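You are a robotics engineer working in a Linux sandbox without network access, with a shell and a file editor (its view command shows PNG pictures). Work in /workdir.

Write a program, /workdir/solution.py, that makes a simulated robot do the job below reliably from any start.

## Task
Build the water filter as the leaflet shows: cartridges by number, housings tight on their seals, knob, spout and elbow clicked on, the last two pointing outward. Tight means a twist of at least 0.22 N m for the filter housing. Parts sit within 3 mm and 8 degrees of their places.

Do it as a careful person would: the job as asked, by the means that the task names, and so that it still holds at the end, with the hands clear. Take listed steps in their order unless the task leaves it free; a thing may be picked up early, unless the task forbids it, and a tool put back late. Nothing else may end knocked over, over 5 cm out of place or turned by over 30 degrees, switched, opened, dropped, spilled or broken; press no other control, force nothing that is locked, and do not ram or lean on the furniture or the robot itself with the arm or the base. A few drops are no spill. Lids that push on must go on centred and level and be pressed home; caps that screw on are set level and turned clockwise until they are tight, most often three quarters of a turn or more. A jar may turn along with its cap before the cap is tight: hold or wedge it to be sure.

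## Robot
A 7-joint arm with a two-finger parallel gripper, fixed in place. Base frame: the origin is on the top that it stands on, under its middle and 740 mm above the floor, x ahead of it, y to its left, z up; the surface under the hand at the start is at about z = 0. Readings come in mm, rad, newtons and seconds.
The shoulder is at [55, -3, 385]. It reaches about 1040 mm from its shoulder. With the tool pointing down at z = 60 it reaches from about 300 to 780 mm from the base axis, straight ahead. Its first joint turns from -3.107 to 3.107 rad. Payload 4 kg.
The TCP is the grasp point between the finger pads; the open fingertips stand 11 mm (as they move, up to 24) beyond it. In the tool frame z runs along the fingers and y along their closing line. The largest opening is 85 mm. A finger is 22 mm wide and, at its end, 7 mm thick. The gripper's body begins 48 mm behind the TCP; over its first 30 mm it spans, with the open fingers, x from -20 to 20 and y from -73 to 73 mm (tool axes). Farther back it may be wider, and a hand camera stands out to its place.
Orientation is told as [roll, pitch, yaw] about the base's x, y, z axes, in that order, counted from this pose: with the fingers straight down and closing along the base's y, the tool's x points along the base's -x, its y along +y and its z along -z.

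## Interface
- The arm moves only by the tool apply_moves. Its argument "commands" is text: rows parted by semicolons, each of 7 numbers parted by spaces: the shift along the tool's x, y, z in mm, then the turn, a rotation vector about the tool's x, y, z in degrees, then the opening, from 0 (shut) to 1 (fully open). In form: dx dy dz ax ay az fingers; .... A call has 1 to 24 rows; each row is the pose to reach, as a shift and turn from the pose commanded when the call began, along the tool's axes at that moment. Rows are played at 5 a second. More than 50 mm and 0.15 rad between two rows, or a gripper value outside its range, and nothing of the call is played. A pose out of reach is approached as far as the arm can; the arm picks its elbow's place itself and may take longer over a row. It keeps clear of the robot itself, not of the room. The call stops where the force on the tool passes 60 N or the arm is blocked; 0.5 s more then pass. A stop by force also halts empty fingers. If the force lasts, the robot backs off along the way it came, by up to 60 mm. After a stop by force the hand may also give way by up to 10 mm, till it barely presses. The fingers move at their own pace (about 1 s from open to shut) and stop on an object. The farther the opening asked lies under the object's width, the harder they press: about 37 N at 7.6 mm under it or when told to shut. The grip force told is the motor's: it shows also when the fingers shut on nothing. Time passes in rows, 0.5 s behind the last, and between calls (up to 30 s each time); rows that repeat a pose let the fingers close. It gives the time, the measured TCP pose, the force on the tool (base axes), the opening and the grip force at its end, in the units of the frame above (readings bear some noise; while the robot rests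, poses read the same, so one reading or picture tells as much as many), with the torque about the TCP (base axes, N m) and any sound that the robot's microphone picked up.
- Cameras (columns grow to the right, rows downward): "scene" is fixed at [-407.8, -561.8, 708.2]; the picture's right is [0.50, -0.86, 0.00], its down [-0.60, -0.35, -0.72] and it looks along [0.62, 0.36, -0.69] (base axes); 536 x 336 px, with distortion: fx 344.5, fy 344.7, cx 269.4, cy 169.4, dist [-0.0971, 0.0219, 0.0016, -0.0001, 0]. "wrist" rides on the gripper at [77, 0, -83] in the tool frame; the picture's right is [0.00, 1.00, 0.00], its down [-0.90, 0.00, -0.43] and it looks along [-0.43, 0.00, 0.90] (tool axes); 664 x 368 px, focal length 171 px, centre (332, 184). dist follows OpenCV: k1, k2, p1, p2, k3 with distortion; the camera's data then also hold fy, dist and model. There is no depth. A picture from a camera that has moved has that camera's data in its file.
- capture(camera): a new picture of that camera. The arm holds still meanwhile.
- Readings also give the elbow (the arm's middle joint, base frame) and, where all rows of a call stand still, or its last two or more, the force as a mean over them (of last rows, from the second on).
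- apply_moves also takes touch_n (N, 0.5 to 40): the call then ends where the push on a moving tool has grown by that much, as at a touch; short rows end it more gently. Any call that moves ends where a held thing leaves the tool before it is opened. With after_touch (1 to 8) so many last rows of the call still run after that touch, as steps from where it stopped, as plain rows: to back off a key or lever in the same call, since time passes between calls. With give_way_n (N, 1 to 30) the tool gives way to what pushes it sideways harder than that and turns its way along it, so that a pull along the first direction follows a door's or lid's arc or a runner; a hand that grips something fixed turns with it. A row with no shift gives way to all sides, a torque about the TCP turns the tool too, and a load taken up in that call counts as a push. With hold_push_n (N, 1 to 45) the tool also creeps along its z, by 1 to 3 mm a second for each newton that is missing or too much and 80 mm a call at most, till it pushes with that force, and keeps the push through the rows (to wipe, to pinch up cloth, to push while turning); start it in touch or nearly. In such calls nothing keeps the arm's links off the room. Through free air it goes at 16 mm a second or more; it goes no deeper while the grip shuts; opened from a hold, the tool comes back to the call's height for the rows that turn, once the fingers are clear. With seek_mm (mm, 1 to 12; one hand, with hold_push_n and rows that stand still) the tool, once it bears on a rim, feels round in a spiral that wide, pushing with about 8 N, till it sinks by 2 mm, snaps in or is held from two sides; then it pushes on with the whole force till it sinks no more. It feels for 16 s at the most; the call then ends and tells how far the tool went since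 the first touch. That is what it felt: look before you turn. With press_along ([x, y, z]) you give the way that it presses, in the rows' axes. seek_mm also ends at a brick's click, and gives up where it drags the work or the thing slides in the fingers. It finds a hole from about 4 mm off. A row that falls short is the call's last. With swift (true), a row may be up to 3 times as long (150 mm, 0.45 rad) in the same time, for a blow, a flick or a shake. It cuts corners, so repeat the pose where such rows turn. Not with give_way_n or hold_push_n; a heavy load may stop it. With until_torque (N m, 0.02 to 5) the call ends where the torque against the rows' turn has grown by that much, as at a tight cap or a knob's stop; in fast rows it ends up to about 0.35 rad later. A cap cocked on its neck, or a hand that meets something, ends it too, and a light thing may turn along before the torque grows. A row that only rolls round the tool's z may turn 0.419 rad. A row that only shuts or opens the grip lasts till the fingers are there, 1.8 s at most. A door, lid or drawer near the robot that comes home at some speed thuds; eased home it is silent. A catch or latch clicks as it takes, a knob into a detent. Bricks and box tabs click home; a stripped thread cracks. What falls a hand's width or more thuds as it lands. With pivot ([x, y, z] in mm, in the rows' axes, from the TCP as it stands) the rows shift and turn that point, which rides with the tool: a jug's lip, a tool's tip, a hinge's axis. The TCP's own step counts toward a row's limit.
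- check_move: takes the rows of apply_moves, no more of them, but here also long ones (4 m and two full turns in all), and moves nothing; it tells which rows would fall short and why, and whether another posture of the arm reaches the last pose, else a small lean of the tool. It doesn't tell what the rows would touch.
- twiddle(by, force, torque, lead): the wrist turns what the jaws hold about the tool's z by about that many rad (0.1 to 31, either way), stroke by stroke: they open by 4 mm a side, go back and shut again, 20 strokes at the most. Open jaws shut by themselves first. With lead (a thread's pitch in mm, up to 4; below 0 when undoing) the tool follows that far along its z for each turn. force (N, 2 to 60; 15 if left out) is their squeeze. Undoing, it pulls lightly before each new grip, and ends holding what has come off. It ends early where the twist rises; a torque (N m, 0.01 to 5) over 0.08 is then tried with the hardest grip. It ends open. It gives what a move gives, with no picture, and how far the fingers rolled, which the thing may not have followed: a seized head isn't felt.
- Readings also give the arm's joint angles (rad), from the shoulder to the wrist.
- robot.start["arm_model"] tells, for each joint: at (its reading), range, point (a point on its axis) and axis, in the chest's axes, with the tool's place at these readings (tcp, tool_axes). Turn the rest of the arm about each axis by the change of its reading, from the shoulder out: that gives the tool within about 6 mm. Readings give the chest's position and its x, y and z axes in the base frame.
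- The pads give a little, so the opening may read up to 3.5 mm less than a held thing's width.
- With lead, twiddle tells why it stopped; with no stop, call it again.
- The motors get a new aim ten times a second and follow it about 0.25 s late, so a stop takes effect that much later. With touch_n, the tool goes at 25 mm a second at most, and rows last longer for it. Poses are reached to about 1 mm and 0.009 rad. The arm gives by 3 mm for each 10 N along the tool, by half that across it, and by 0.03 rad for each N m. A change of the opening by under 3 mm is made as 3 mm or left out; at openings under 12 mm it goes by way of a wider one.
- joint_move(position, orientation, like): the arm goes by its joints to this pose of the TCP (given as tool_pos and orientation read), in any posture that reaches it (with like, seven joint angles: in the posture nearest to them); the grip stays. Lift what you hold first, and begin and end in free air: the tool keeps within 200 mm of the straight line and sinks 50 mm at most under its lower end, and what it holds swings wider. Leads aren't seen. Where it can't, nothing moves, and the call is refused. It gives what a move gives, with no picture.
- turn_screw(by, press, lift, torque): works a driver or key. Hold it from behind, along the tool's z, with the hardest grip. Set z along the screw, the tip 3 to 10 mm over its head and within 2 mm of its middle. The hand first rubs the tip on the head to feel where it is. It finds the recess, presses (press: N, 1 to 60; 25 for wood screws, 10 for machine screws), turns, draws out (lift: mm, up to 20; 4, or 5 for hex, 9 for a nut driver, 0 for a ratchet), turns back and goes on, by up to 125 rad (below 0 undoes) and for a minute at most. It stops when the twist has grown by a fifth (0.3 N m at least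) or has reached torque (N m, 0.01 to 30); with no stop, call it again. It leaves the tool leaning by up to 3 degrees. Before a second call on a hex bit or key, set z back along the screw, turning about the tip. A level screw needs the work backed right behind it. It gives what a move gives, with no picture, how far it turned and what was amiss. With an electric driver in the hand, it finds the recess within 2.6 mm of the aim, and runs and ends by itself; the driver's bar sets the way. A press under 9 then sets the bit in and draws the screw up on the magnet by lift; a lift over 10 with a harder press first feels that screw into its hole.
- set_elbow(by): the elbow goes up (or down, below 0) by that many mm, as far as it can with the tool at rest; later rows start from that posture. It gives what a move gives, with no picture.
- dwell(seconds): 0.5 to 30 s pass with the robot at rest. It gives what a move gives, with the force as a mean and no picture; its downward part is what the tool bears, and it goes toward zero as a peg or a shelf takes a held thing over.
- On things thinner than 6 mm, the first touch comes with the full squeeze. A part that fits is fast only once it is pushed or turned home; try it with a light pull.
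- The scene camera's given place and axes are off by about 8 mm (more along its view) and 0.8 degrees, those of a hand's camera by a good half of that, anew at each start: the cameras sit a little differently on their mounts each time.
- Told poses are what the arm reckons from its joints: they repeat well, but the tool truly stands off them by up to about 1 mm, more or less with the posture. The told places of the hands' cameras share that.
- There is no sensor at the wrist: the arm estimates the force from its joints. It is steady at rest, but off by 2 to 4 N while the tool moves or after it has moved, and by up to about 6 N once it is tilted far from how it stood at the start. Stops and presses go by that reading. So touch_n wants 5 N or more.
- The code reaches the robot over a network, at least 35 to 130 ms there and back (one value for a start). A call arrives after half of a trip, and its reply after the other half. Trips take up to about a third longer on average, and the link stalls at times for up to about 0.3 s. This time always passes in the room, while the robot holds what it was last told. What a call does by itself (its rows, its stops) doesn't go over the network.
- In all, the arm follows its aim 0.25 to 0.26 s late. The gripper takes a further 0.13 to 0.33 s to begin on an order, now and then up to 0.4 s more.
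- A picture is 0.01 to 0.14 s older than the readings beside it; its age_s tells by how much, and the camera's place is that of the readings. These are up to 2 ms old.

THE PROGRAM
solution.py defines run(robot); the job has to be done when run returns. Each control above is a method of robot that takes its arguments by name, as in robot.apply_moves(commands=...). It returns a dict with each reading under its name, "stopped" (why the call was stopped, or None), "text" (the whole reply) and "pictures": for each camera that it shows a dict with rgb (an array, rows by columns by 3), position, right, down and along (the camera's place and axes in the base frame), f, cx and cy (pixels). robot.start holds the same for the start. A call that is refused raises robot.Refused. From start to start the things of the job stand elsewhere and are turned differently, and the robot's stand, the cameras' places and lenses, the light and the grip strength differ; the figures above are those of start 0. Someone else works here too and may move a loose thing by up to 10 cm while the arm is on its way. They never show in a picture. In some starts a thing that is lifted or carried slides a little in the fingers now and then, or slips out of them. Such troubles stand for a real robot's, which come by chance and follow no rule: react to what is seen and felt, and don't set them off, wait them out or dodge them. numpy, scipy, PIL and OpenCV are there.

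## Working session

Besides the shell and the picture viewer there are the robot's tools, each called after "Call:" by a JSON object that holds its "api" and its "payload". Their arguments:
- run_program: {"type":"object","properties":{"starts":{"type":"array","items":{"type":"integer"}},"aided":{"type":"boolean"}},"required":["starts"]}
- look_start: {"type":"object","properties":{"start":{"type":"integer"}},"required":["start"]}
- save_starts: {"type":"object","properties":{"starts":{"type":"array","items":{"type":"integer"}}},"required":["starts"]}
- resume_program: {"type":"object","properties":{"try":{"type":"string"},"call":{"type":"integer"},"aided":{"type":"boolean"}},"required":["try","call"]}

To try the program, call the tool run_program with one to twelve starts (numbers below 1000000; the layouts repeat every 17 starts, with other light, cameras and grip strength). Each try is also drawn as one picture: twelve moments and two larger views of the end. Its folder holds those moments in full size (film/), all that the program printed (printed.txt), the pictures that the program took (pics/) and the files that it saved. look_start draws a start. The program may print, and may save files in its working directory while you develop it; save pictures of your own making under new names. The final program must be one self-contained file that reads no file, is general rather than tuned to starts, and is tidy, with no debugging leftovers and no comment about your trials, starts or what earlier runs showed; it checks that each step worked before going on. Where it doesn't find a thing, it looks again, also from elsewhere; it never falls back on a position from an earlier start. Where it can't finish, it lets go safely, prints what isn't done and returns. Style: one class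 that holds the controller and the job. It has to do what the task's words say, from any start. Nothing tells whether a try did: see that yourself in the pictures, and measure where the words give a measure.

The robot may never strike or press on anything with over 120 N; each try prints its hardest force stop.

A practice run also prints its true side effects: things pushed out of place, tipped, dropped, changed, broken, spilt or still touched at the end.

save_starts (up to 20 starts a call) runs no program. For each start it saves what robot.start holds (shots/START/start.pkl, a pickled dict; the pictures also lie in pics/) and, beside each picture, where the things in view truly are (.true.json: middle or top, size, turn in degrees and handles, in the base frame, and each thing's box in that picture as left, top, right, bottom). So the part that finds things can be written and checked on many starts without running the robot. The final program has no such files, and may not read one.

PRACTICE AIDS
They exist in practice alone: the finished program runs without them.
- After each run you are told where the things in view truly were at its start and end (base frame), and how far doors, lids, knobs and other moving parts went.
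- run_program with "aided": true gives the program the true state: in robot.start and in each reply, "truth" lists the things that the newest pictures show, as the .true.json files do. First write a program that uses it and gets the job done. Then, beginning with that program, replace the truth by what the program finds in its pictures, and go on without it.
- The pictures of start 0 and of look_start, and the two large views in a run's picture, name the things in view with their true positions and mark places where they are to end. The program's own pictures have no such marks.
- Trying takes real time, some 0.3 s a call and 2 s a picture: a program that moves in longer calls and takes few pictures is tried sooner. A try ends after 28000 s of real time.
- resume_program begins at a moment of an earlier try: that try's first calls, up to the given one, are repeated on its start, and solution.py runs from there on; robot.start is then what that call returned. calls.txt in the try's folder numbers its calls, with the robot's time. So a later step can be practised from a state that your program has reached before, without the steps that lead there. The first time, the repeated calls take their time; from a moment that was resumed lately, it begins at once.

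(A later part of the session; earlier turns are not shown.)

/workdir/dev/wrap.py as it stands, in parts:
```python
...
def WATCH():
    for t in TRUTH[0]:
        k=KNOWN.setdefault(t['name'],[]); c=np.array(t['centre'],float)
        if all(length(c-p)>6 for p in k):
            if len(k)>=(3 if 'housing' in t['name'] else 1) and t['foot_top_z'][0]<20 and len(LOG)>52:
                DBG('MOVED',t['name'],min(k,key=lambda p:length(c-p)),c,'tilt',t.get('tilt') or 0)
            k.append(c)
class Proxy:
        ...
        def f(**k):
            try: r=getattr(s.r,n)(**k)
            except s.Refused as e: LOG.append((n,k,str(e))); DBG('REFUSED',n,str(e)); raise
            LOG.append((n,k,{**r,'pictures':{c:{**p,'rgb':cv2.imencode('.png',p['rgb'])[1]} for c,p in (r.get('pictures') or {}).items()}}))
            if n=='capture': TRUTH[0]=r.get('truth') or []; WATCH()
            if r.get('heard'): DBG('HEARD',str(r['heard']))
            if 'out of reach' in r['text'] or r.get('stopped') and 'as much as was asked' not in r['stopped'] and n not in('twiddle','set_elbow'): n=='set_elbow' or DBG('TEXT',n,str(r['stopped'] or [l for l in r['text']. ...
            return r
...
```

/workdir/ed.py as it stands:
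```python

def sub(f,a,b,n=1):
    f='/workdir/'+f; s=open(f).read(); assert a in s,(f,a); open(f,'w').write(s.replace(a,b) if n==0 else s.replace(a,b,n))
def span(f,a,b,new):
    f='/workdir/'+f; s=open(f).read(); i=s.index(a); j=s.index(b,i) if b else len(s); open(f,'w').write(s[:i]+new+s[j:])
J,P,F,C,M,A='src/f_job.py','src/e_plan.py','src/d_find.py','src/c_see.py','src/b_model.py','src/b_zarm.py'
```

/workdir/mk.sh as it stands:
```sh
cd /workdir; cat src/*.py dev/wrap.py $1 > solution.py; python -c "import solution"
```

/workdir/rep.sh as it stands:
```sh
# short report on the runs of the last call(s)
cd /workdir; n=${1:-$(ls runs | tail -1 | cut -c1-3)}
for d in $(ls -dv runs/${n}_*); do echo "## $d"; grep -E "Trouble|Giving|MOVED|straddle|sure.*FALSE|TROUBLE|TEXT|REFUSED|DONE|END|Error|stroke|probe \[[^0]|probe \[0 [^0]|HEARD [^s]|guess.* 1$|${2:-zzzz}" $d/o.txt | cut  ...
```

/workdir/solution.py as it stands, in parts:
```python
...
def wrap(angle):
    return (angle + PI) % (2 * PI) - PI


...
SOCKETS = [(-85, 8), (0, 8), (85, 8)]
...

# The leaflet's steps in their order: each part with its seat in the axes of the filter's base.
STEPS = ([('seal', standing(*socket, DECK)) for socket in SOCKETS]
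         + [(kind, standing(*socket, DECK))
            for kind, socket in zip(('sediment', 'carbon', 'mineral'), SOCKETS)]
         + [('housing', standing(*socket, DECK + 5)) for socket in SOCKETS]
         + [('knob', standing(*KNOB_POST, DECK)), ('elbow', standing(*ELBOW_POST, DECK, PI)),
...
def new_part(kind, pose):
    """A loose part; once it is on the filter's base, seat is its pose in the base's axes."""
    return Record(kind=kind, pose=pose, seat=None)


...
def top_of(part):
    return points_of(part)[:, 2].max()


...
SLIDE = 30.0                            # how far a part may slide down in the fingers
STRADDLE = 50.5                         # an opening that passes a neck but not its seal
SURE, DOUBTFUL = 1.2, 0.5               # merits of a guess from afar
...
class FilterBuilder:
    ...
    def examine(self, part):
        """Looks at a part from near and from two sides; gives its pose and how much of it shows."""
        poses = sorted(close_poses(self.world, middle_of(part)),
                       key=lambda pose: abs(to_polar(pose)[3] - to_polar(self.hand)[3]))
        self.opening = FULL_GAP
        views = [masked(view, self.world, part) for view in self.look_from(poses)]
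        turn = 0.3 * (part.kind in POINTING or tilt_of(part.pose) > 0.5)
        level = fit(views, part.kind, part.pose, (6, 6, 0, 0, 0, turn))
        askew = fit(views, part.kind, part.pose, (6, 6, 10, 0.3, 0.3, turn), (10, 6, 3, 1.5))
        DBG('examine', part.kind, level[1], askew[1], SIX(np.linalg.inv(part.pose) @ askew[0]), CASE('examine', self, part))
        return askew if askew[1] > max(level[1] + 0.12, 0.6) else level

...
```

Call:
{"api": "run_program", "payload": {"starts": [7,4], "aided": true}}

```text
start 7: the program ran to its end; ended at 295 s after 159 calls; force stops 0; side effects: wp sediment is still touched; picture: runs/021_start7/film.png
truly, at the start (base frame, mm): water filter base middle [268.0, 264.0, 34.0], turned -103.0 degrees; housing seal middle [405.0, 304.0, 19.0], turned -90.0 degrees; sediment cartridge middle [275.0, 523.0, 50.0], turned -3.0 degrees; housing seal middle [405.0, 214.0, 19.0], turned -90.0 degrees; carbon cartridge middle [112.0, 491.0, 50.0], turned -161.0 degrees; housing seal middle [406.0, 124.0, 19.0], turned -90.0 degrees; mineral cartridge middle [396.0, 519.0, 50.0], turned 42.0 degrees; filter housing middle [189.0, 24.0, 58.0], turned 34.0 degrees; filter housing middle [303.0, -70.0, 58.0], turned 179.0 degrees; filter housing middle [389.0, -79.0, 58.0], turned 23.0 degrees; gooseneck spout middle [160.0, -111.0, 65.0], turned 102.0 degrees; inlet elbow middle [88.0, 565.0, 18.0], turned 82.0 degrees; flow knob middle [499.0, 575.0, 13.0], turned -41.0 degrees; seal rest middle [405.0, 214.0, 8.0], turned -90.0 degrees; new cartridge middle [220.0, 765.0, 41.0], turned -180.0 degrees
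truly, at the end (base frame, mm): water filter base middle [268.0, 264.0, 34.0], turned -103.0 degrees; housing seal middle [256.0, 179.0, 45.0], turned -45.0 degrees; sediment cartridge middle [275.0, 523.0, 86.0], turned -3.0 degrees; housing seal middle [294.0, 344.0, 45.0], turned -81.0 degrees; carbon cartridge middle [112.0, 491.0, 50.0], turned -161.0 degrees; housing seal middle [275.0, 261.0, 45.0], turned -58.0 degrees; mineral cartridge middle [396.0, 519.0, 50.0], turned 42.0 degrees; filter housing middle [189.0, 24.0, 58.0], turned 34.0 degrees; filter housing middle [303.0, -70.0, 58.0], turned 179.0 degrees; filter housing middle [389.0, -79.0, 58.0], turned 23.0 degrees; inlet elbow middle [88.0, 565.0, 18.0], turned 82.0 degrees; flow knob middle [499.0, 575.0, 13.0], turned -41.0 degrees; new cartridge middle [220.0, 765.0, 41.0], turned -180.0 degrees; scrap tray middle [350.0, 753.0, 11.0], turned -90.0 degrees; seal rest middle [405.0, 215.0, 8.0], turned -90.0 degrees; leaflet middle [586.0, 250.0, 133.0], turned -90.0 degrees

start 4: the program ran to its end; ended at 257 s after 141 calls; force stops 0; side effects: wp sediment is still touched; picture: runs/021_start4/film.png
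truly, at the start (base frame, mm): water filter base middle [413.0, -97.0, 34.0], turned -39.0 degrees; housing seal middle [464.0, 77.0, 19.0], turned -51.0 degrees; sediment cartridge middle [370.0, 115.0, 50.0], turned 109.0 degrees; housing seal middle [520.0, 7.0, 19.0], turned -51.0 degrees; carbon cartridge middle [243.0, 50.0, 50.0], turned 76.0 degrees; housing seal middle [576.0, -64.0, 19.0], turned -51.0 degrees; mineral cartridge middle [297.0, 226.0, 50.0], turned 97.0 degrees; filter housing middle [583.0, -263.0, 58.0], turned -31.0 degrees; filter housing middle [667.0, -202.0, 58.0], turned -45.0 degrees; filter housing middle [754.0, -79.0, 58.0], turned 163.0 degrees; gooseneck spout middle [489.0, -393.0, 65.0], turned 39.0 degrees; inlet elbow middle [232.0, 134.0, 18.0], turned 32.0 degrees; flow knob middle [213.0, 269.0, 13.0], turned 36.0 degrees; leaflet middle [610.0, 214.0, 133.0], turned -44.0 degrees; seal rest middle [520.0, 7.0, 8.0], turned -51.0 degrees
truly, at the end (base frame, mm): water filter base middle [413.0, -97.0, 34.0], turned -39.0 degrees; housing seal middle [417.0, -91.0, 45.0], turned -85.0 degrees; sediment cartridge middle [370.0, 116.0, 85.0], turned 109.0 degrees; housing seal middle [353.0, -37.0, 45.0], turned -73.0 degrees; carbon cartridge middle [243.0, 50.0, 50.0], turned 76.0 degrees; housing seal middle [483.0, -145.0, 45.0], turned -68.0 degrees; mineral cartridge middle [297.0, 226.0, 50.0], turned 97.0 degrees; filter housing middle [583.0, -263.0, 58.0], turned -31.0 degrees; filter housing middle [667.0, -202.0, 58.0], turned -45.0 degrees; filter housing middle [754.0, -79.0, 58.0], turned 163.0 degrees; gooseneck spout middle [489.0, -393.0, 65.0], turned 39.0 degrees; inlet elbow middle [232.0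, 134.0, 18.0], turned 32.0 degrees; flow knob middle [213.0, 269.0, 13.0], turned 36.0 degrees; seal rest middle [520.0, 7.0, 8.0], turned -51.0 degrees; leaflet middle [610.0, 214.0, 133.0], turned -44.0 degrees; scrap tray middle [140.0, 355.0, 11.0], turned -45.0 degrees
```

```bash
cd /workdir && grep -hvE "locate|plan| base" runs/021_start{7,4}/o.txt | cut -c1-140; python -m pyflakes solution.py 2>&1 | head
```

```text
 28 [4.33 0.61 0.9] [0.12 -0.17 0.05] 0.99 0.08
 55 leaflet 0.81
 55 sure housing 1.56 REAL
 55 sure housing 1.39 REAL
 55 sure housing 1.36 REAL
 55 sure mineral 1.6 REAL
 55 sure carbon 1.28 REAL
 55 sure sediment 1.41 REAL
 55 sure seal 1.74 REAL
 55 sure seal 1.72 REAL
 55 sure seal 1.71 REAL
 55 sure knob 1.63 REAL
 55 sure elbow 1.49 REAL
 62 examine spout 0.66 0.65 [-5 4.3 4.5 1.5 3.9 -1.7] 
 62 doubt spout 1.07 0.66 [409.5 -9.03 0] REAL
 65 MOVED leaflet [586 250 133] [575 953 133] tilt 0
 67 examine knob 0.27 0.41 [2.6 -0.7 12.6 -4.5 -3.5 -0] 
 67 doubt knob 0.82 0.27 [-474.4 -163.8 0] FALSE
 71 examine elbow 0.17 0.05 [0.5 -1.4 20.2 2.2 -2.7 -9.7] 
 71 doubt elbow 0.76 0.17 [-474 -165.4 0] FALSE
 75 examine spout 0.09 0.1 [0.6 0.7 -15.8 1.8 2.9 4.9] 
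 75 doubt spout 0.6 0.09 [-477 -162.8 0] FALSE
 86 load seal true [0.6 0.7 1.4] tilt 1
 94 examine seal 0.91 0.87 [-0.1 -1 1.5 -2.2 0.4 -0] 
 94 seated 0 true [-0.9 -0.3 0.5] tilt 0
105 load seal true [0.9 -0.2 1.1] tilt 1
113 examine seal 0.64 0.8 [0.5 -0 8.2 -11.8 -5 0] 
113 seated 14.1 true [1.1 -0.7 6.5] tilt 13
116 straddle -0.8 50.9
122 examine seal 0.94 0.89 [0.3 -0.8 1.4 -1.3 4.1 -0] 
122 seated 0 true [0.1 -0.7 0.5] tilt 0
134 load seal true [-0.4 -0.3 1.2] tilt 0
142 examine seal 0.64 0.86 [-0.1 0.4 11 11.1 -2.8 -0] 
142 seated 16.4 true [-0.4 0.2 9.5] tilt 12
145 straddle -0.8 50.9
151 examine seal 0.92 0.88 [-0.8 0.6 1.5 0.6 1.8 0] 
151 seated 0 true [0.6 0.2 0.5] tilt 0
Traceback (most recent call last):
  File "solution.py", line 1529, in run
    try: _run(Proxy(robot))
         ~~~~^^^^^^^^^^^^^^
  File "solution.py", line 1472, in run
    FilterBuilder(robot).build()
    ~~~~~~~~~~~~~~~~~~~~~~~~~~^^
  File "solution.py", line 1461, in build
    self.do_step(*left[0])
    ~~~~~~~~~~~~^^^^^^^^^^
  File "solution.py", line 1446, in do_step
    part = part_on(self.world, kind, seat) or self.place(kind, seat)
                                              ~~~~~~~~~~^^^^^^^^^^^^
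  File "solution.py", line 1334, in place
    elif kind in CARTRIDGES:
                 ^^^^^^^^^^
NameError: name 'CARTRIDGES' is not defined

END calls 159 cpu 25 time 294.7
 28 [3.08 2.42 -2.25] [-0.55 0.01 0.26] 0.99 0.1
 53 leaflet 0.79
 53 sure housing 1.48 REAL
 53 sure housing 1.47 REAL
 53 sure housing 1.4 REAL
 53 sure mineral 1.56 REAL
 53 sure carbon 1.22 REAL
 53 sure sediment 1.41 REAL
 53 sure seal 1.78 REAL
 53 sure seal 1.78 REAL
 53 sure seal 1.74 REAL
 53 sure knob 1.7 REAL
 53 sure elbow 1.34 REAL
 53 sure spout 1.3 REAL
 58 examine elbow 0.16 0.23 [-8.8 10.7 -17 8.9 7.8 -6.6] 
 58 doubt elbow 0.73 0.16 [-125.8 283.2 0] FALSE
 69 load seal true [0.5 0.6 0.4] tilt 1
 77 examine seal 0.97 0.94 [-0.3 0.4 1.4 2.2 0.9 0] 
 77 seated 0 true [0.6 0.4 0.5] tilt 0
 88 load seal true [1.2 0.1 0.8] tilt 1
 96 examine seal 0.52 1 [0.1 0.3 11.2 -18.4 6.1 -0] 
 96 seated 20 true [1 0.5 9.5] tilt 20
 99 straddle -0.9 52.5
105 examine seal 0.62 0.97 [-0.2 -0.5 9 -15.8 4.9 -0] 
105 seated 16.6 true [0 0.5 8.5] tilt 16
108 straddle -0.8 50.9
114 examine seal 0.98 0.95 [-0.8 -0.6 1.7 0.3 -0.2 0] 
114 seated 0 true [-1 0.5 0.5] tilt 0
125 load seal true [0 0.9 0.7] tilt 0
133 examine seal 0.95 0.94 [-0.2 -0.3 1.7 1.6 0.5 -0] 
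133 seated 0 true [-0.3 0.5 0.5] tilt 0
Traceback (most recent call last):
  File "solution.py", line 1529, in run
    try: _run(Proxy(robot))
         ~~~~^^^^^^^^^^^^^^
  File "solution.py", line 1472, in run
    FilterBuilder(robot).build()
    ~~~~~~~~~~~~~~~~~~~~~~~~~~^^
  File "solution.py", line 1461, in build
    self.do_step(*left[0])
    ~~~~~~~~~~~~^^^^^^^^^^
  File "solution.py", line 1446, in do_step
    part = part_on(self.world, kind, seat) or self.place(kind, seat)
                                              ~~~~~~~~~~^^^^^^^^^^^^
  File "solution.py", line 1334, in place
    elif kind in CARTRIDGES:
                 ^^^^^^^^^^
NameError: name 'CARTRIDGES' is not defined

END calls 141 cpu 23 time 256.6
python3.13: No module named pyflakes
```

```bash
cd /workdir && cat > lint.py <<'E'
import sys,ast,builtins,re
src=open(sys.argv[1]).read(); t=ast.parse(src)
import symtable
st=symtable.symtable(src,'s','exec'); G={s.get_name() for s in st.get_symbols() if s.is_assigned() or s.is_imported()}|set(dir(builtins))
def walk(s):
    for x in s.get_symbols():
        if x.is_global() and x.is_referenced() and x.get_name() not in G: print('undefined',x.get_name(),'in',s.get_name())
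    for c in s.get_children(): walk(c)
walk(st)
cls=[c for c in t.body if isinstance(c,ast.ClassDef)][0]; seg=ast.get_source_segment(src,cls)
have={f.name for f in cls.body if isinstance(f,ast.FunctionDef)}|{n.attr for n in ast.walk(cls) if isinstance(n,ast.Attribute) and isinstance(n.ctx,ast.Store)}
for n in set(re.findall(r'self\.(\w+)',seg))-have: print('no attr',n)
if len(sys.argv)>2:
    for n in (G-set(dir(builtins)))|have:
        if len(re.findall(r'\b%s\b'%n,src))<2 and n not in('run','__init__'): print('unused',n)
    for i,l in enumerate(src.split('\n')):
        if len(l)>110: print('long',i+1,len(l))
E
sed -i 's/python -c "import solution"/python -c "import solution"; python lint.py solution.py/' mk.sh
python - <<'E'
exec(open('/workdir/ed.py').read())
sub(M,"# The leaflet's steps","CARTRIDGES = ('sediment', 'carbon', 'mineral')\n\n# The leaflet's steps")
sub(M,"""DECK))
            for kind, socket in zip(('sediment', 'carbon', 'mineral'), SOCKETS)]""","DECK)) for kind, socket in zip(CARTRIDGES, SOCKETS)]")
sub(J,"        return askew if askew[1] > max(level[1] + 0.12, 0.6) else level","        differs = abs(top_of(new_part(part.kind, askew[0])) - top_of(part)) > 6\n        return askew if differs and askew[1] > max(level[1] + 0.05, 0.6) else level")
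sub(J,"STRADDLE = 50.5","STRADDLE = 50.0")
sub('dev/wrap.py',"and len(LOG)>52:","and len(LOG)>52 and t['name']!='leaflet':")
E
./mk.sh
```

```text
(no output)
```

Call:
{"api": "run_program", "payload": {"starts": [2,4,5,6,7,9,10,11,12,13,14,15], "aided": true}}

```text
start 2: the program ran to its end; ended at 1295 s after 505 calls; force stops 0; side effects: none; picture: runs/022_start2/film.png
truly, at the start (base frame, mm): water filter base middle [357.0, -251.0, 34.0], turned -174.0 degrees; housing seal middle [478.0, -395.0, 19.0], turned 174.0 degrees; sediment cartridge middle [608.0, -287.0, 50.0], turned -55.0 degrees; housing seal middle [388.0, -386.0, 19.0], turned 174.0 degrees; carbon cartridge middle [602.0, -105.0, 50.0], turned -133.0 degrees; housing seal middle [299.0, -377.0, 19.0], turned 174.0 degrees; mineral cartridge middle [608.0, -353.0, 50.0], turned -113.0 degrees; filter housing middle [212.0, -91.0, 58.0], turned 58.0 degrees; filter housing middle [37.0, -246.0, 58.0], turned 149.0 degrees; filter housing middle [43.0, -366.0, 58.0], turned 178.0 degrees; gooseneck spout middle [-28.0, -163.0, 65.0], turned -159.0 degrees; inlet elbow middle [754.0, -281.0, 18.0], turned 88.0 degrees; flow knob middle [716.0, -192.0, 13.0], turned -95.0 degrees
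truly, at the end (base frame, mm): water filter base middle [356.0, -250.0, 34.0], turned -175.0 degrees; filter housing middle [272.0, -266.0, 104.0], turned 79.0 degrees; filter housing middle [357.0, -258.0, 104.0], turned -154.0 degrees; filter housing middle [442.0, -250.0, 104.0], turned -132.0 degrees; gooseneck spout middle [-28.0, -163.0, 65.0], turned -159.0 degrees; inlet elbow middle [510.0, -244.0, 60.0], turned -175.0 degrees; flow knob middle [208.0, -236.0, 55.0], turned 94.0 degrees; seal rest middle [389.0, -386.0, 8.0], turned 174.0 degrees; leaflet middle [322.0, -549.0, 133.0], turned -179.0 degrees

start 4: the program did not end by itself; ended at 94 s after 56 calls; force stops 0; side effects: none; picture: runs/022_start4/film.png
truly, at the start (base frame, mm): water filter base middle [413.0, -97.0, 34.0], turned -39.0 degrees; housing seal middle [464.0, 77.0, 19.0], turned -51.0 degrees; sediment cartridge middle [370.0, 115.0, 50.0], turned 109.0 degrees; housing seal middle [520.0, 7.0, 19.0], turned -51.0 degrees; carbon cartridge middle [243.0, 50.0, 50.0], turned 76.0 degrees; housing seal middle [576.0, -64.0, 19.0], turned -51.0 degrees; mineral cartridge middle [297.0, 226.0, 50.0], turned 97.0 degrees; filter housing middle [583.0, -263.0, 58.0], turned -31.0 degrees; filter housing middle [667.0, -202.0, 58.0], turned -45.0 degrees; filter housing middle [754.0, -79.0, 58.0], turned 163.0 degrees; gooseneck spout middle [489.0, -393.0, 65.0], turned 39.0 degrees; inlet elbow middle [232.0, 134.0, 18.0], turned 32.0 degrees; flow knob middle [213.0, 269.0, 13.0], turned 36.0 degrees; leaflet middle [610.0, 214.0, 133.0], turned -44.0 degrees; seal rest middle [520.0, 7.0, 8.0], turned -51.0 degrees
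truly, at the end (base frame, mm): water filter base middle [413.0, -97.0, 34.0], turned -39.0 degrees; housing seal middle [464.0, 77.0, 19.0], turned -51.0 degrees; sediment cartridge middle [370.0, 115.0, 50.0], turned 109.0 degrees; housing seal middle [520.0, 7.0, 19.0], turned -51.0 degrees; carbon cartridge middle [243.0, 50.0, 50.0], turned 76.0 degrees; housing seal middle [576.0, -64.0, 19.0], turned -51.0 degrees; mineral cartridge middle [297.0, 226.0, 50.0], turned 97.0 degrees; filter housing middle [583.0, -263.0, 58.0], turned -31.0 degrees; filter housing middle [667.0, -202.0, 58.0], turned -45.0 degrees; filter housing middle [754.0, -79.0, 58.0], turned 163.0 degrees; gooseneck spout middle [489.0, -393.0, 65.0], turned 39.0 degrees; inlet elbow middle [232.0, 134.0, 18.0], turned 32.0 degrees; flow knob middle [213.0, 269.0, 13.0], turned 36.0 degrees; leaflet middle [610.0, 214.0, 133.0], turned -44.0 degrees; seal rest middle [520.0, 7.0, 8.0], turned -51.0 degrees; scrap tray middle [140.0, 355.0, 11.0], turned -45.0 degrees

start 5: the simulator could not run this start; take another

start 6: the program did not end by itself; ended at 85 s after 53 calls; force stops 0; side effects: none; picture: runs/022_start6/film.png
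truly, at the start (base frame, mm): water filter base middle [296.0, -129.0, 34.0], turned -92.0 degrees; housing seal middle [414.0, -86.0, 19.0], turned -94.0 degrees; sediment cartridge middle [310.0, 80.0, 50.0], turned -171.0 degrees; housing seal middle [408.0, -176.0, 19.0], turned -94.0 degrees; carbon cartridge middle [178.0, 94.0, 50.0], turned 159.0 degrees; housing seal middle [402.0, -266.0, 19.0], turned -94.0 degrees; mineral cartridge middle [499.0, 102.0, 50.0], turned 132.0 degrees; filter housing middle [120.0, -301.0, 58.0], turned 57.0 degrees; filter housing middle [251.0, -371.0, 58.0], turned -88.0 degrees; filter housing middle [396.0, -498.0, 58.0], turned 29.0 degrees; gooseneck spout middle [154.0, -386.0, 65.0], turned -170.0 degrees; inlet elbow middle [255.0, 200.0, 18.0], turned 102.0 degrees; flow knob middle [342.0, 144.0, 13.0], turned 160.0 degrees; leaflet middle [568.0, -158.0, 133.0], turned -87.0 degrees; seal rest middle [408.0, -176.0, 8.0], turned -94.0 degrees
truly, at the end (base frame, mm): water filter base middle [296.0, -129.0, 34.0], turned -92.0 degrees; housing seal middle [414.0, -86.0, 19.0], turned -94.0 degrees; sediment cartridge middle [310.0, 80.0, 50.0], turned -171.0 degrees; housing seal middle [408.0, -176.0, 19.0], turned -94.0 degrees; carbon cartridge middle [178.0, 94.0, 50.0], turned 159.0 degrees; housing seal middle [402.0, -266.0, 19.0], turned -94.0 degrees; mineral cartridge middle [499.0, 102.0, 50.0], turned 132.0 degrees; filter housing middle [120.0, -301.0, 58.0], turned 57.0 degrees; filter housing middle [251.0, -371.0, 58.0], turned -88.0 degrees; filter housing middle [396.0, -498.0, 58.0], turned 29.0 degrees; gooseneck spout middle [154.0, -386.0, 65.0], turned -170.0 degrees; inlet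 elbow middle [255.0, 200.0, 18.0], turned 102.0 degrees; flow knob middle [342.0, 144.0, 13.0], turned 160.0 degrees; new cartridge middle [220.0, 365.0, 41.0], turned -180.0 degrees; scrap tray middle [350.0, 353.0, 11.0], turned -90.0 degrees; spare tap body middle [270.0, 593.0, 58.0], turned -180.0 degrees

start 7: the program ran to its end; ended at 924 s after 365 calls; force stops 0; side effects: none; picture: runs/022_start7/film.png
truly, at the start (base frame, mm): water filter base middle [268.0, 264.0, 34.0], turned -103.0 degrees; housing seal middle [405.0, 304.0, 19.0], turned -90.0 degrees; sediment cartridge middle [275.0, 523.0, 50.0], turned -3.0 degrees; housing seal middle [405.0, 214.0, 19.0], turned -90.0 degrees; carbon cartridge middle [112.0, 491.0, 50.0], turned -161.0 degrees; housing seal middle [406.0, 124.0, 19.0], turned -90.0 degrees; mineral cartridge middle [396.0, 519.0, 50.0], turned 42.0 degrees; filter housing middle [189.0, 24.0, 58.0], turned 34.0 degrees; filter housing middle [303.0, -70.0, 58.0], turned 179.0 degrees; filter housing middle [389.0, -79.0, 58.0], turned 23.0 degrees; gooseneck spout middle [160.0, -111.0, 65.0], turned 102.0 degrees; inlet elbow middle [88.0, 565.0, 18.0], turned 82.0 degrees; flow knob middle [499.0, 575.0, 13.0], turned -41.0 degrees; seal rest middle [405.0, 214.0, 8.0], turned -90.0 degrees; new cartridge middle [220.0, 765.0, 41.0], turned -180.0 degrees
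truly, at the end (base frame, mm): water filter base middle [266.0, 262.0, 34.0], turned -104.0 degrees; sediment cartridge middle [294.0, 342.0, 92.0], turned -14.0 degrees; carbon cartridge middle [273.0, 260.0, 92.0], turned 158.0 degrees; mineral cartridge middle [252.0, 178.0, 92.0], turned 31.0 degrees; filter housing middle [253.0, 178.0, 104.0], turned 81.0 degrees; filter housing middle [274.0, 260.0, 104.0], turned -134.0 degrees; filter housing middle [294.0, 343.0, 104.0], turned 80.0 degrees; gooseneck spout middle [250.0, 95.0, 107.0], turned -104.0 degrees; inlet elbow middle [311.0, 409.0, 60.0], turned -104.0 degrees; flow knob middle [204.0, 127.0, 55.0], turned 28.0 degrees; seal rest middle [406.0, 214.0, 8.0], turned -90.0 degrees; leaflet middle [586.0, 250.0, 133.0], turned -90.0 degrees

start 9: the program ran to its end; ended at 692 s after 338 calls; force stops 0; side effects: none; picture: runs/022_start9/film.png
truly, at the start (base frame, mm): water filter base middle [389.0, 65.0, 34.0], turned -126.0 degrees; housing seal middle [607.0, 40.0, 19.0], turned -134.0 degrees; sediment cartridge middle [704.0, 121.0, 50.0], turned -148.0 degrees; housing seal middle [545.0, -25.0, 19.0], turned -134.0 degrees; carbon cartridge middle [572.0, 249.0, 50.0], turned 33.0 degrees; housing seal middle [483.0, -90.0, 19.0], turned -134.0 degrees; mineral cartridge middle [766.0, 201.0, 50.0], turned 72.0 degrees; filter housing middle [204.0, -100.0, 58.0], turned -151.0 degrees; filter housing middle [281.0, -153.0, 58.0], turned -137.0 degrees; filter housing middle [311.0, -294.0, 58.0], turned -7.0 degrees; gooseneck spout middle [186.0, -212.0, 65.0], turned -112.0 degrees; inlet elbow middle [487.0, 313.0, 18.0], turned -111.0 degrees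; flow knob middle [606.0, 177.0, 13.0], turned 83.0 degrees; leaflet middle [639.0, -155.0, 133.0], turned -133.0 degrees
truly, at the end (base frame, mm): water filter base middle [389.0, 65.0, 34.0], turned -126.0 degrees; housing seal middle [395.0, 61.0, 45.0], turned 172.0 degrees; sediment cartridge middle [704.0, 121.0, 50.0], turned -148.0 degrees; housing seal middle [444.0, 130.0, 50.0], turned -114.0 degrees; carbon cartridge middle [572.0, 249.0, 50.0], turned 33.0 degrees; housing seal middle [444.0, 129.0, 45.0], turned -112.0 degrees; mineral cartridge middle [766.0, 201.0, 50.0], turned 72.0 degrees; filter housing middle [204.0, -100.0, 58.0], turned -151.0 degrees; filter housing middle [281.0, -153.0, 58.0], turned -137.0 degrees; filter housing middle [311.0, -294.0, 58.0], turned -7.0 degrees; gooseneck spout middle [186.0, -212.0, 65.0], turned -112.0 degrees; inlet elbow middle [487.0, 313.0, 18.0], turned -111.0 degrees; flow knob middle [606.0, 177.0, 13.0], turned 83.0 degrees; seal rest middle [545.0, -24.0, 8.0], turned -134.0 degrees; leaflet middle [639.0, -155.0, 133.0], turned -133.0 degrees

start 10: the simulator could not run this start; take another

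start 11: the program ran to its end; ended at 595 s after 270 calls; force stops 0; side effects: none; picture: runs/022_start11/film.png
truly, at the start (base frame, mm): water filter base middle [128.0, -239.0, 34.0], turned -141.0 degrees; housing seal middle [300.0, -285.0, 19.0], turned -134.0 degrees; sediment cartridge middle [300.0, -111.0, 50.0], turned -136.0 degrees; housing seal middle [238.0, -350.0, 19.0], turned -134.0 degrees; carbon cartridge middle [246.0, -9.0, 50.0], turned -134.0 degrees; housing seal middle [175.0, -414.0, 19.0], turned -134.0 degrees; mineral cartridge middle [391.0, -144.0, 50.0], turned -89.0 degrees; filter housing middle [-94.0, -434.0, 58.0], turned -139.0 degrees; filter housing middle [-42.0, -500.0, 58.0], turned -109.0 degrees; filter housing middle [154.0, -629.0, 58.0], turned 71.0 degrees; gooseneck spout middle [-166.0, -304.0, 65.0], turned 67.0 degrees; inlet elbow middle [329.0, -6.0, 18.0], turned -177.0 degrees; flow knob middle [370.0, -59.0, 13.0], turned 153.0 degrees; leaflet middle [362.0, -442.0, 133.0], turned -138.0 degrees; seal rest middle [238.0, -350.0, 8.0], turned -134.0 degrees
truly, at the end (base frame, mm): water filter base middle [128.0, -238.0, 34.0], turned -141.0 degrees; housing seal middle [67.0, -297.0, 45.0], turned -123.0 degrees; sediment cartridge middle [199.0, -191.0, 92.0], turned -166.0 degrees; housing seal middle [132.0, -244.0, 45.0], turned -49.0 degrees; carbon cartridge middle [134.0, -244.0, 92.0], turned 126.0 degrees; mineral cartridge middle [68.0, -298.0, 92.0], turned -169.0 degrees; filter housing middle [-94.0, -434.0, 58.0], turned -139.0 degrees; filter housing middle [199.0, -190.0, 105.0], turned 10.0 degrees; filter housing middle [154.0, -629.0, 58.0],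 turned 71.0 degrees; gooseneck spout middle [-166.0, -304.0, 65.0], turned 67.0 degrees; inlet elbow middle [329.0, -6.0, 18.0], turned -177.0 degrees; flow knob middle [370.0, -59.0, 13.0], turned 153.0 degrees; seal rest middle [237.0, -350.0, 8.0], turned -134.0 degrees; leaflet middle [362.0, -442.0, 133.0], turned -138.0 degrees

start 12: the program ran to its end; ended at 1247 s after 480 calls; force stops 0; side effects: none; picture: runs/022_start12/film.png
truly, at the start (base frame, mm): water filter base middle [237.0, 357.0, 34.0], turned -85.0 degrees; housing seal middle [398.0, 349.0, 19.0], turned -86.0 degrees; sediment cartridge middle [280.0, 586.0, 50.0], turned -75.0 degrees; housing seal middle [405.0, 259.0, 19.0], turned -86.0 degrees; carbon cartridge middle [185.0, 603.0, 50.0], turned -75.0 degrees; housing seal middle [412.0, 170.0, 19.0], turned -86.0 degrees; mineral cartridge middle [399.0, 562.0, 50.0], turned 71.0 degrees; filter housing middle [190.0, 112.0, 58.0], turned -70.0 degrees; filter housing middle [312.0, 100.0, 58.0], turned -148.0 degrees; filter housing middle [416.0, 20.0, 58.0], turned -87.0 degrees; gooseneck spout middle [241.0, -29.0, 65.0], turned -45.0 degrees; inlet elbow middle [287.0, 729.0, 18.0], turned -38.0 degrees; flow knob middle [267.0, 666.0, 13.0], turned -145.0 degrees; leaflet middle [562.0, 337.0, 133.0], turned -88.0 degrees; seal rest middle [405.0, 259.0, 8.0], turned -86.0 degrees
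truly, at the end (base frame, mm): water filter base middle [236.0, 357.0, 34.0], turned -86.0 degrees; sediment cartridge middle [238.0, 442.0, 92.0], turned -55.0 degrees; carbon cartridge middle [244.0, 357.0, 92.0], turned -85.0 degrees; mineral cartridge middle [250.0, 273.0, 92.0], turned 70.0 degrees; filter housing middle [250.0, 272.0, 104.0], turned -30.0 degrees; filter housing middle [244.0, 357.0, 104.0], turned -117.0 degrees; filter housing middle [238.0, 442.0, 104.0], turned -39.0 degrees; gooseneck spout middle [241.0, -29.0, 65.0], turned -45.0 degrees; inlet elbow middle [233.0, 510.0, 61.0], turned -87.0 degrees; flow knob middle [220.0, 209.0, 55.0], turned -95.0 degrees; leaflet middle [562.0, 337.0, 133.0], turned -88.0 degrees; seal rest middle [405.0, 259.0, 8.0], turned -86.0 degrees

start 13: the program ran to its end; ended at 1194 s after 475 calls; force stops 0; side effects: none; picture: runs/022_start13/film.png
truly, at the start (base frame, mm): water filter base middle [420.0, -78.0, 34.0], turned -33.0 degrees; housing seal middle [456.0, 113.0, 19.0], turned -52.0 degrees; sediment cartridge middle [295.0, 144.0, 50.0], turned -154.0 degrees; housing seal middle [511.0, 42.0, 19.0], turned -52.0 degrees; carbon cartridge middle [233.0, 169.0, 50.0], turned -17.0 degrees; housing seal middle [566.0, -30.0, 19.0], turned -52.0 degrees; mineral cartridge middle [400.0, 256.0, 50.0], turned -52.0 degrees; filter housing middle [572.0, -274.0, 58.0], turned -37.0 degrees; filter housing middle [672.0, -170.0, 58.0], turned 49.0 degrees; filter housing middle [815.0, -218.0, 58.0], turned 55.0 degrees; gooseneck spout middle [699.0, -266.0, 65.0], turned 102.0 degrees; inlet elbow middle [145.0, 117.0, 18.0], turned 166.0 degrees;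 flow knob middle [336.0, 270.0, 13.0], turned 139.0 degrees; seal rest middle [511.0, 42.0, 8.0], turned -52.0 degrees; leaflet middle [658.0, 120.0, 133.0], turned -45.0 degrees
truly, at the end (base frame, mm): water filter base middle [420.0, -79.0, 34.0], turned -33.0 degrees; sediment cartridge middle [352.0, -26.0, 92.0], turned -154.0 degrees; carbon cartridge middle [424.0, -72.0, 92.0], turned -77.0 degrees; mineral cartridge middle [495.0, -118.0, 92.0], turned -102.0 degrees; filter housing middle [424.0, -72.0, 104.0], turned -25.0 degrees; filter housing middle [353.0, -25.0, 104.0], turned 46.0 degrees; filter housing middle [495.0, -119.0, 104.0], turned 34.0 degrees; gooseneck spout middle [655.0, -229.0, 12.0], turned -141.0 degrees; inlet elbow middle [296.0, 12.0, 60.0], turned -34.0 degrees; flow knob middle [527.0, -181.0, 55.0], turned 29.0 degrees; seal rest middle [512.0, 41.0, 8.0], turned -52.0 degrees; leaflet middle [658.0, 120.0, 133.0], turned -45.0 degrees

start 14: the program ran to its end; ended at 996 s after 383 calls; force stops 0; side effects: none; picture: runs/022_start14/film.png
truly, at the start (base frame, mm): water filter base middle [329.0, -285.0, 34.0], turned -180.0 degrees; housing seal middle [394.0, -402.0, 19.0], turned -178.0 degrees; sediment cartridge middle [579.0, -236.0, 50.0], turned 141.0 degrees; housing seal middle [304.0, -405.0, 19.0], turned -178.0 degrees; carbon cartridge middle [425.0, -151.0, 50.0], turned 46.0 degrees; housing seal middle [214.0, -409.0, 19.0], turned -178.0 degrees; mineral cartridge middle [570.0, -393.0, 50.0], turned 8.0 degrees; filter housing middle [190.0, -144.0, 58.0], turned 157.0 degrees; filter housing middle [66.0, -182.0, 58.0], turned -142.0 degrees; filter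 housing middle [79.0, -422.0, 58.0], turned -46.0 degrees; gooseneck spout middle [-36.0, -165.0, 65.0], turned -151.0 degrees; inlet elbow middle [586.0, -326.0, 18.0], turned 87.0 degrees; flow knob middle [726.0, -198.0, 13.0], turned 21.0 degrees
truly, at the end (base frame, mm): water filter base middle [329.0, -284.0, 34.0], turned 180.0 degrees; filter housing middle [329.0, -292.0, 104.0], turned 165.0 degrees; filter housing middle [244.0, -292.0, 104.0], turned -85.0 degrees; filter housing middle [414.0, -292.0, 104.0], turned -9.0 degrees; gooseneck spout middle [163.0, -310.0, 107.0], turned -180.0 degrees; inlet elbow middle [483.0, -292.0, 60.0], turned 178.0 degrees; flow knob middle [183.0, -257.0, 55.0], turned 161.0 degrees; seal rest middle [304.0, -406.0, 8.0], turned -178.0 degrees; leaflet middle [388.0, -576.0, 133.0], turned -178.0 degrees

start 15: the program ran to its end; ended at 1181 s after 464 calls; force stops 0; side effects: none; picture: runs/022_start15/film.png
truly, at the start (base frame, mm): water filter base middle [417.0, 31.0, 34.0], turned -136.0 degrees; housing seal middle [584.0, 48.0, 19.0], turned -130.0 degrees; sediment cartridge middle [538.0, 266.0, 50.0], turned 143.0 degrees; housing seal middle [527.0, -21.0, 19.0], turned -130.0 degrees; carbon cartridge middle [490.0, 307.0, 50.0], turned -46.0 degrees; housing seal middle [469.0, -90.0, 19.0], turned -130.0 degrees; mineral cartridge middle [761.0, 120.0, 50.0], turned -95.0 degrees; filter housing middle [198.0, -94.0, 58.0], turned -77.0 degrees; filter housing middle [253.0, -184.0, 58.0], turned -144.0 degrees; filter housing middle [338.0, -223.0, 58.0], turned -34.0 degrees; gooseneck spout middle [127.0, -185.0, 65.0], turned -172.0 degrees; inlet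 elbow middle [681.0, 409.0, 18.0], turned -130.0 degrees; flow knob middle [690.0, 228.0, 13.0], turned 76.0 degrees
truly, at the end (base frame, mm): water filter base middle [415.0, 31.0, 34.0], turned -136.0 degrees; sediment cartridge middle [482.0, 83.0, 92.0], turned -177.0 degrees; carbon cartridge middle [420.0, 25.0, 92.0], turned -76.0 degrees; mineral cartridge middle [359.0, -34.0, 92.0], turned -106.0 degrees; filter housing middle [359.0, -34.0, 104.0], turned 6.0 degrees; filter housing middle [420.0, 25.0, 104.0], turned -98.0 degrees; filter housing middle [482.0, 84.0, 104.0], turned 7.0 degrees; gooseneck spout middle [127.0, -185.0, 65.0], turned -172.0 degrees; inlet elbow middle [532.0, 131.0, 60.0], turned -136.0 degrees; flow knob middle [291.0, -50.0, 55.0], turned 26.0 degrees; seal rest middle [527.0, -22.0, 8.0], turned -130.0 degrees; leaflet middle [631.0, -178.0, 133.0], turned -137.0 degrees
```

```bash
cd /workdir; df -h . | tail -1; free -m | head -2; for s in 4 6; do cat runs/022_start$s/printed.txt | tail -3; tail -2 runs/022_start$s/o.txt; done; ./rep.sh 022 | grep -v straddle | cut -c1-130
```

```text
/dev/vda        252G  3.9G   78G   5% /
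               total        used        free      shared  buff/cache   available
Mem:            3984         421        2893          13         898        3563
 53 sure elbow 1.32 REAL
 53 sure spout 1.27 REAL
 53 sure elbow 1.48 REAL
 53 sure spout 1.25 REAL
## runs/022_start2
Trouble: no spout was found
345 TROUBLE 0 [510.2 -245.4 123] [-28 -163 65] tilt 0;
Trouble: no spout was found
401 TROUBLE 1 [272.2 -475.7 145] [-28 -163 65] tilt 0;
Trouble: no spout was found
454 TROUBLE 2 [239.5 -477.9 145.7] [-28 -163 65] tilt 0;
Trouble: no spout was found
500 TROUBLE 3 [200.5 -477.5 145.3] [-28 -163 65] tilt 0;
Giving up: the spout could not be fitted. Not fitted: spout
505 DONE sed 1 car 0 min 1 hou 1 hou 1 hou 1 kno 1 elb 1/y0 spo 259/y16
END calls 505 cpu 118 time 1294.4
## runs/022_start4
## runs/022_start5
## runs/022_start6
## runs/022_start7
317 MOVED inlet elbow [88 565 18] [140 544 18] tilt 0
365 DONE sed 1 car 1 min 1 hou 1 hou 1 hou 1 kno 0 elb 0/y0 spo 1/y0
END calls 365 cpu 86 time 923.6
## runs/022_start9
Trouble: the seal does not sit as it should
118 TROUBLE 0 [432.8 139.1 124.2] [608 41 19] tilt 0; [545 -25 19] tilt 0; [445 129 53] tilt 12;
Trouble: no seal was found
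209 TROUBLE 0 [385.2 71.7 124.3] [395 61 45] tilt 0; [444 130 50] tilt 0; [444 129 45] tilt 0;
Trouble: no seal was found
250 TROUBLE 1 [721.5 303.7 82.9] [395 61 45] tilt 0; [444 130 50] tilt 0; [444 129 45] tilt 0;
Trouble: no seal was found
291 TROUBLE 2 [722 303.2 82.2] [395 61 45] tilt 0; [444 130 50] tilt 0; [444 129 45] tilt 0;
Trouble: no seal was found
333 TROUBLE 3 [721.8 303.5 82.9] [395 61 45] tilt 0; [444 130 50] tilt 0; [444 129 45] tilt 0;
Giving up: the seal could not be fitted. Not fitted: seal, sediment, carbon, mineral, housing, housing, housing, knob, elbow, spou
338 DONE sed 262 car 262 min 472 hou 330 hou 246 hou 165 kno 391 elb 135/y15 spo 185/y14
END calls 338 cpu 124 time 691.7
## runs/022_start10
## runs/022_start11
Trouble: the housing does not sit as it should
227 TROUBLE 0 [-24.4 -349.2 230.2] [-94 -434 58] tilt 0; [199 -190 105] tilt 0; [154 -629 58] tilt 0;
238 TEXT apply_moves ['out of reach, approached as far as the arm can: row 4 (row 4: joint 6, 7 at its end (1 is at the shoulder);
Trouble: the arm did not get where it should
239 TROUBLE 1 [-163.8 -327.2 339.3] [-94 -434 58] tilt 0; [199 -190 105] tilt 0; [154 -629 58] tilt 0;
241 TEXT apply_moves ['out of reach, approached as far as the arm can: row 2 (row 2: joint 6, 7 at its end (1 is at the shoulder);
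250 TEXT apply_moves ['out of reach, approached as far as the arm can: row 4 (row 4: joint 6, 7 at its end (1 is at the shoulder);
Trouble: the arm did not get where it should
251 TROUBLE 2 [-163.3 -327.4 339.8] [-94 -434 58] tilt 0; [199 -190 105] tilt 0; [154 -629 58] tilt 0;
253 TEXT apply_moves ['out of reach, approached as far as the arm can: row 2 (row 2: joint 6, 7 at its end (1 is at the shoulder);
262 TEXT apply_moves ['out of reach, approached as far as the arm can: row 4 (row 4: joint 6, 7 at its end (1 is at the shoulder);
Trouble: the arm did not get where it should
263 TROUBLE 3 [-164 -327.4 339.3] [-94 -434 58] tilt 0; [199 -190 105] tilt 0; [154 -629 58] tilt 0;
Giving up: the housing could not be fitted. Not fitted: housing, housing, housing, knob, elbow, spout
265 TEXT apply_moves ['out of reach, approached as far as the arm can: row 2 (row 2: joint 6, 7 at its end (1 is at the shoulder);
270 DONE sed 0 car 1 min 1 hou 1 hou 85 hou 170 kno 451 elb 166/y-36 spo 196/y-152
END calls 270 cpu 84 time 595.0
## runs/022_start12
Trouble: the elbow does not sit as it should
330 TROUBLE 0 [232.7 514.1 123.5] [233 510 61] tilt 0;
Trouble: no elbow was found
383 TROUBLE 1 [481.4 257.5 139.8] [233 510 61] tilt 0;
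Trouble: no elbow was found
429 TROUBLE 2 [482.2 215.7 140] [233 510 61] tilt 0;
Trouble: no elbow was found
475 TROUBLE 3 [481.5 256.7 140.1] [233 510 61] tilt 0;
Giving up: the elbow could not be fitted. Not fitted: elbow, spout
480 DONE sed 0 car 1 min 0 hou 1 hou 1 hou 1 kno 1 elb 2/y-1 spo 229/y41
END calls 480 cpu 106 time 1246.7
## runs/022_start13
 73 MOVED gooseneck spout [699 -266 65] [679 -243 55] tilt 33
207 MOVED gooseneck spout [679 -243 55] [655 -229 12] tilt 96
327 MOVED inlet elbow [145 117 18] [303 247 18] tilt 0
Trouble: no spout was found
352 TROUBLE 0 [295.4 13.7 122.3] [655 -229 12] tilt 96;
Trouble: no spout was found
392 TROUBLE 1 [53 267 146.3] [655 -229 12] tilt 96;
Trouble: no spout was found
431 TROUBLE 2 [53 270.5 146] [655 -229 12] tilt 96;
Trouble: no spout was found
470 TROUBLE 3 [53.6 267.3 145] [655 -229 12] tilt 96;
Giving up: the spout could not be fitted. Not fitted: spout
475 DONE sed 1 car 0 min 1 hou 1 hou 1 hou 1 kno 1 elb 1/y-1 spo 150/t96/y-108
END calls 475 cpu 107 time 1193.8
## runs/022_start14
Trouble: no spout was found
328 TROUBLE 0 [483.6 -292.4 122.6] [-36 -165 65] tilt 0;
383 DONE sed 0 car 0 min 0 hou 0 hou 0 hou 0 kno 0 elb 0/y-2 spo 1/y0
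END calls 383 cpu 86 time 995.8
## runs/022_start15
Trouble: no spout was found
355 TROUBLE 0 [532.2 131.1 123] 
Trouble: no spout was found
390 TROUBLE 1 [143.2 -195.9 205.1] [127 -185 65] tilt 0;
Trouble: no spout was found
424 TROUBLE 2 [142.3 -196.2 206.1] [127 -185 65] tilt 0;
Trouble: no spout was found
459 TROUBLE 3 [143.2 -196.6 205.5] [127 -185 65] tilt 0;
Giving up: the spout could not be fitted. Not fitted: spout
464 DONE sed 1 car 1 min 0 hou 1 hou 1 hou 1 kno 1 elb 1/y0 spo 209/y-36
END calls 464 cpu 117 time 1180.5
```

```bash
cd /workdir && dmesg 2>/dev/null | grep -i "out of memory" | tail -3 | cut -c1-160; grep -h "doubt" runs/022_*/o.txt | grep REAL | cut -c5- | sort | cut -c1-70; echo; grep -h "doubt" runs/022_*/o.txt | grep FALSE | awk '$5>0.36' | cut -c5- | sort; echo 9; awk '$1>95 && $1<165' runs/022_start9/o.txt | grep -v sure | cut -c1-120; echo 11;  awk '$1>205 && $1<228' runs/022_start11/o.txt; echo 12; awk '$1>300 && $1<385' runs/022_start12/o.txt | grep -v examine
```

```text
doubt carbon 1.04 0.81 [-244.8 -147.2 0] REAL
doubt carbon 1.06 0.86 [-95.9 -133.6 0] REAL
doubt carbon 1.16 0.89 [-257.3 42.5 0] REAL
doubt carbon 1.16 0.91 [-291.5 104 0] REAL
doubt carbon 1.17 0.81 [-259.7 -119 0] REAL
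doubt carbon 1.18 0.87 [-257.3 42.7 0] REAL
doubt carbon 1.18 0.93 [-257.2 43 0] REAL
doubt elbow 1.16 0.85 [-444.4 -86.8 0] REAL
doubt knob 1.18 0.86 [-302.1 12.3 0] REAL
doubt seal 0.61 0.97 [-108.2 192.6 17.6] REAL
doubt seal 0.66 0.98 [-18.9 179.8 17.4] REAL
doubt sediment 1.15 0.74 [-247 62.4 0] REAL
doubt sediment 1.15 0.86 [-224.6 61.7 0] REAL
doubt spout 0.58 0.04 [312.4 16 0] REAL
doubt spout 0.59 0.15 [332.8 5.79 0] REAL
doubt spout 0.59 0.17 [332.5 5.75 0] REAL
doubt spout 0.61 0.17 [332.1 5.24 0] REAL
doubt spout 0.82 0.44 [350.3 -130.4 0] REAL
doubt spout 0.93 0.43 [357.1 -132 0] REAL
doubt spout 0.97 0.39 [356.7 -127.4 0] REAL
doubt spout 0.99 0.41 [356.9 -126.8 0] REAL
doubt spout 0.99 0.45 [349.4 -127.3 -0] REAL
doubt spout 1 0.42 [357.9 -126.7 0] REAL
doubt spout 1.02 0.29 [342.1 -36.4 0] REAL
doubt spout 1.03 0.35 [341.2 -30.9 -0] REAL
doubt spout 1.05 0.35 [341.4 -31.3 -0] REAL
doubt spout 1.06 0.59 [373.4 -39.4 0] REAL
doubt spout 1.07 0.68 [409.5 -8.91 0] REAL
doubt spout 1.08 0.6 [371.4 -36.5 0] REAL
doubt spout 1.09 0.6 [372.4 -35.6 0] REAL
doubt spout 1.09 0.66 [373.6 -35.3 0] REAL
doubt spout 1.12 0.3 [341.3 -31 -0] REAL
doubt spout 1.19 0.44 [350.6 -18.1 0] REAL

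9
 99 examine seal 0.34 0.99 [0.1 0.1 10.9 -15 -0.8 -0] 
 99 seated 17.8 true [0.8 -0.2 10.5] tilt 15
102 straddle 7.43 50.8
108 examine seal 0.34 0.95 [0.1 0.1 11.1 -14.7 1 -0] 
108 seated 17.8 true [0.8 -0.2 10.5] tilt 15
111 straddle 2.43 50.5
117 examine seal 0.43 0.97 [-0.1 -0.3 9.2 -11.6 0.7 -0] 
117 seated 14.6 true [0.8 -0.2 8.5] tilt 12
118 TROUBLE 0 [432.8 139.1 124.2] [608 41 19] tilt 0; [545 -25 19] tilt 0; [445 129 53] tilt 12;
145 base 1 [0.57 -0.26]
145 leaflet 0.8
149 examine seal 0.13 0.1 [12.3 1.1 -13.5 -4.9 -51.9 -0] 
149 doubt seal 0.59 0.13 [-471.9 230 16] FALSE
153 examine seal 0.17 0.98 [3.7 -3.3 17.4 1.6 -1.4 -0] 
153 doubt seal 0.66 0.98 [-18.9 179.8 17.4] REAL
157 examine seal 0.14 0.97 [0.1 -4.2 17.6 2.3 -1.7 -0] 
157 doubt seal 0.61 0.97 [-108.2 192.6 17.6] REAL
161 examine seal 0.12 0.16 [3.2 -3.8 13 -9.2 16.8 -0] 
161 doubt seal 0.58 0.12 [-481.5 176.2 0] FALSE
161 plan seal 0 [0 24.6 2] [-0 483.1 40.7 0.08 0 0] 1
163 locate seal 0.9 true [0.5 -0 0.5] tilt 0 
11
207 base 1 [0.41 0.76]
207 load housing true [0.1 -0 0.2] tilt 0
210 base 0.99 [-0.17 0.2]
210 load housing true [-0.2 -0.8 0.5] tilt 0
213 probe [0 0] 53.1
219 twiddle 11 None
226 base 0.89 [-0.19 -2.03]
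227 TROUBLE 0 [-24.4 -349.2 230.2] [-94 -434 58] tilt 0; [199 -190 105] tilt 0; [154 -629 58] tilt 0;
12
302 locate elbow 0.93 true [0.8 1.6 0] tilt 0 yaw 1 
304 locate elbow 0.93 true [0.6 1.6 0] tilt 0 yaw 1 
310 base 0.96 [-0 0.04]
310 load elbow true [0.1 0.8 0.3] tilt 0 yaw -0
313 probe [0 0] 42.8
320 pointing -1.89 0.43 true [-0.5 -1.3 1] tilt 0 yaw -1
324 press 0.59 0
328 press 0.69 0
330 TROUBLE 0 [232.7 514.1 123.5] [233 510 61] tilt 0;
357 base 0.86 [-0.48 0.09]
357 leaflet 0.83
363 doubt spout 1.09 0.6 [372.4 -35.6 0] REAL
368 doubt elbow 0.66 0.15 [-102.2 246.4 -0] FALSE
374 doubt elbow 0.72 0.16 [180.8 217.8 42] FALSE
378 doubt elbow 0.67 0.11 [153.1 221.8 42] FALSE
382 doubt elbow 0.61 0.09 [112 222.4 42] FALSE
383 TROUBLE 1 [481.4 257.5 139.8] [233 510 61] tilt 0;
```

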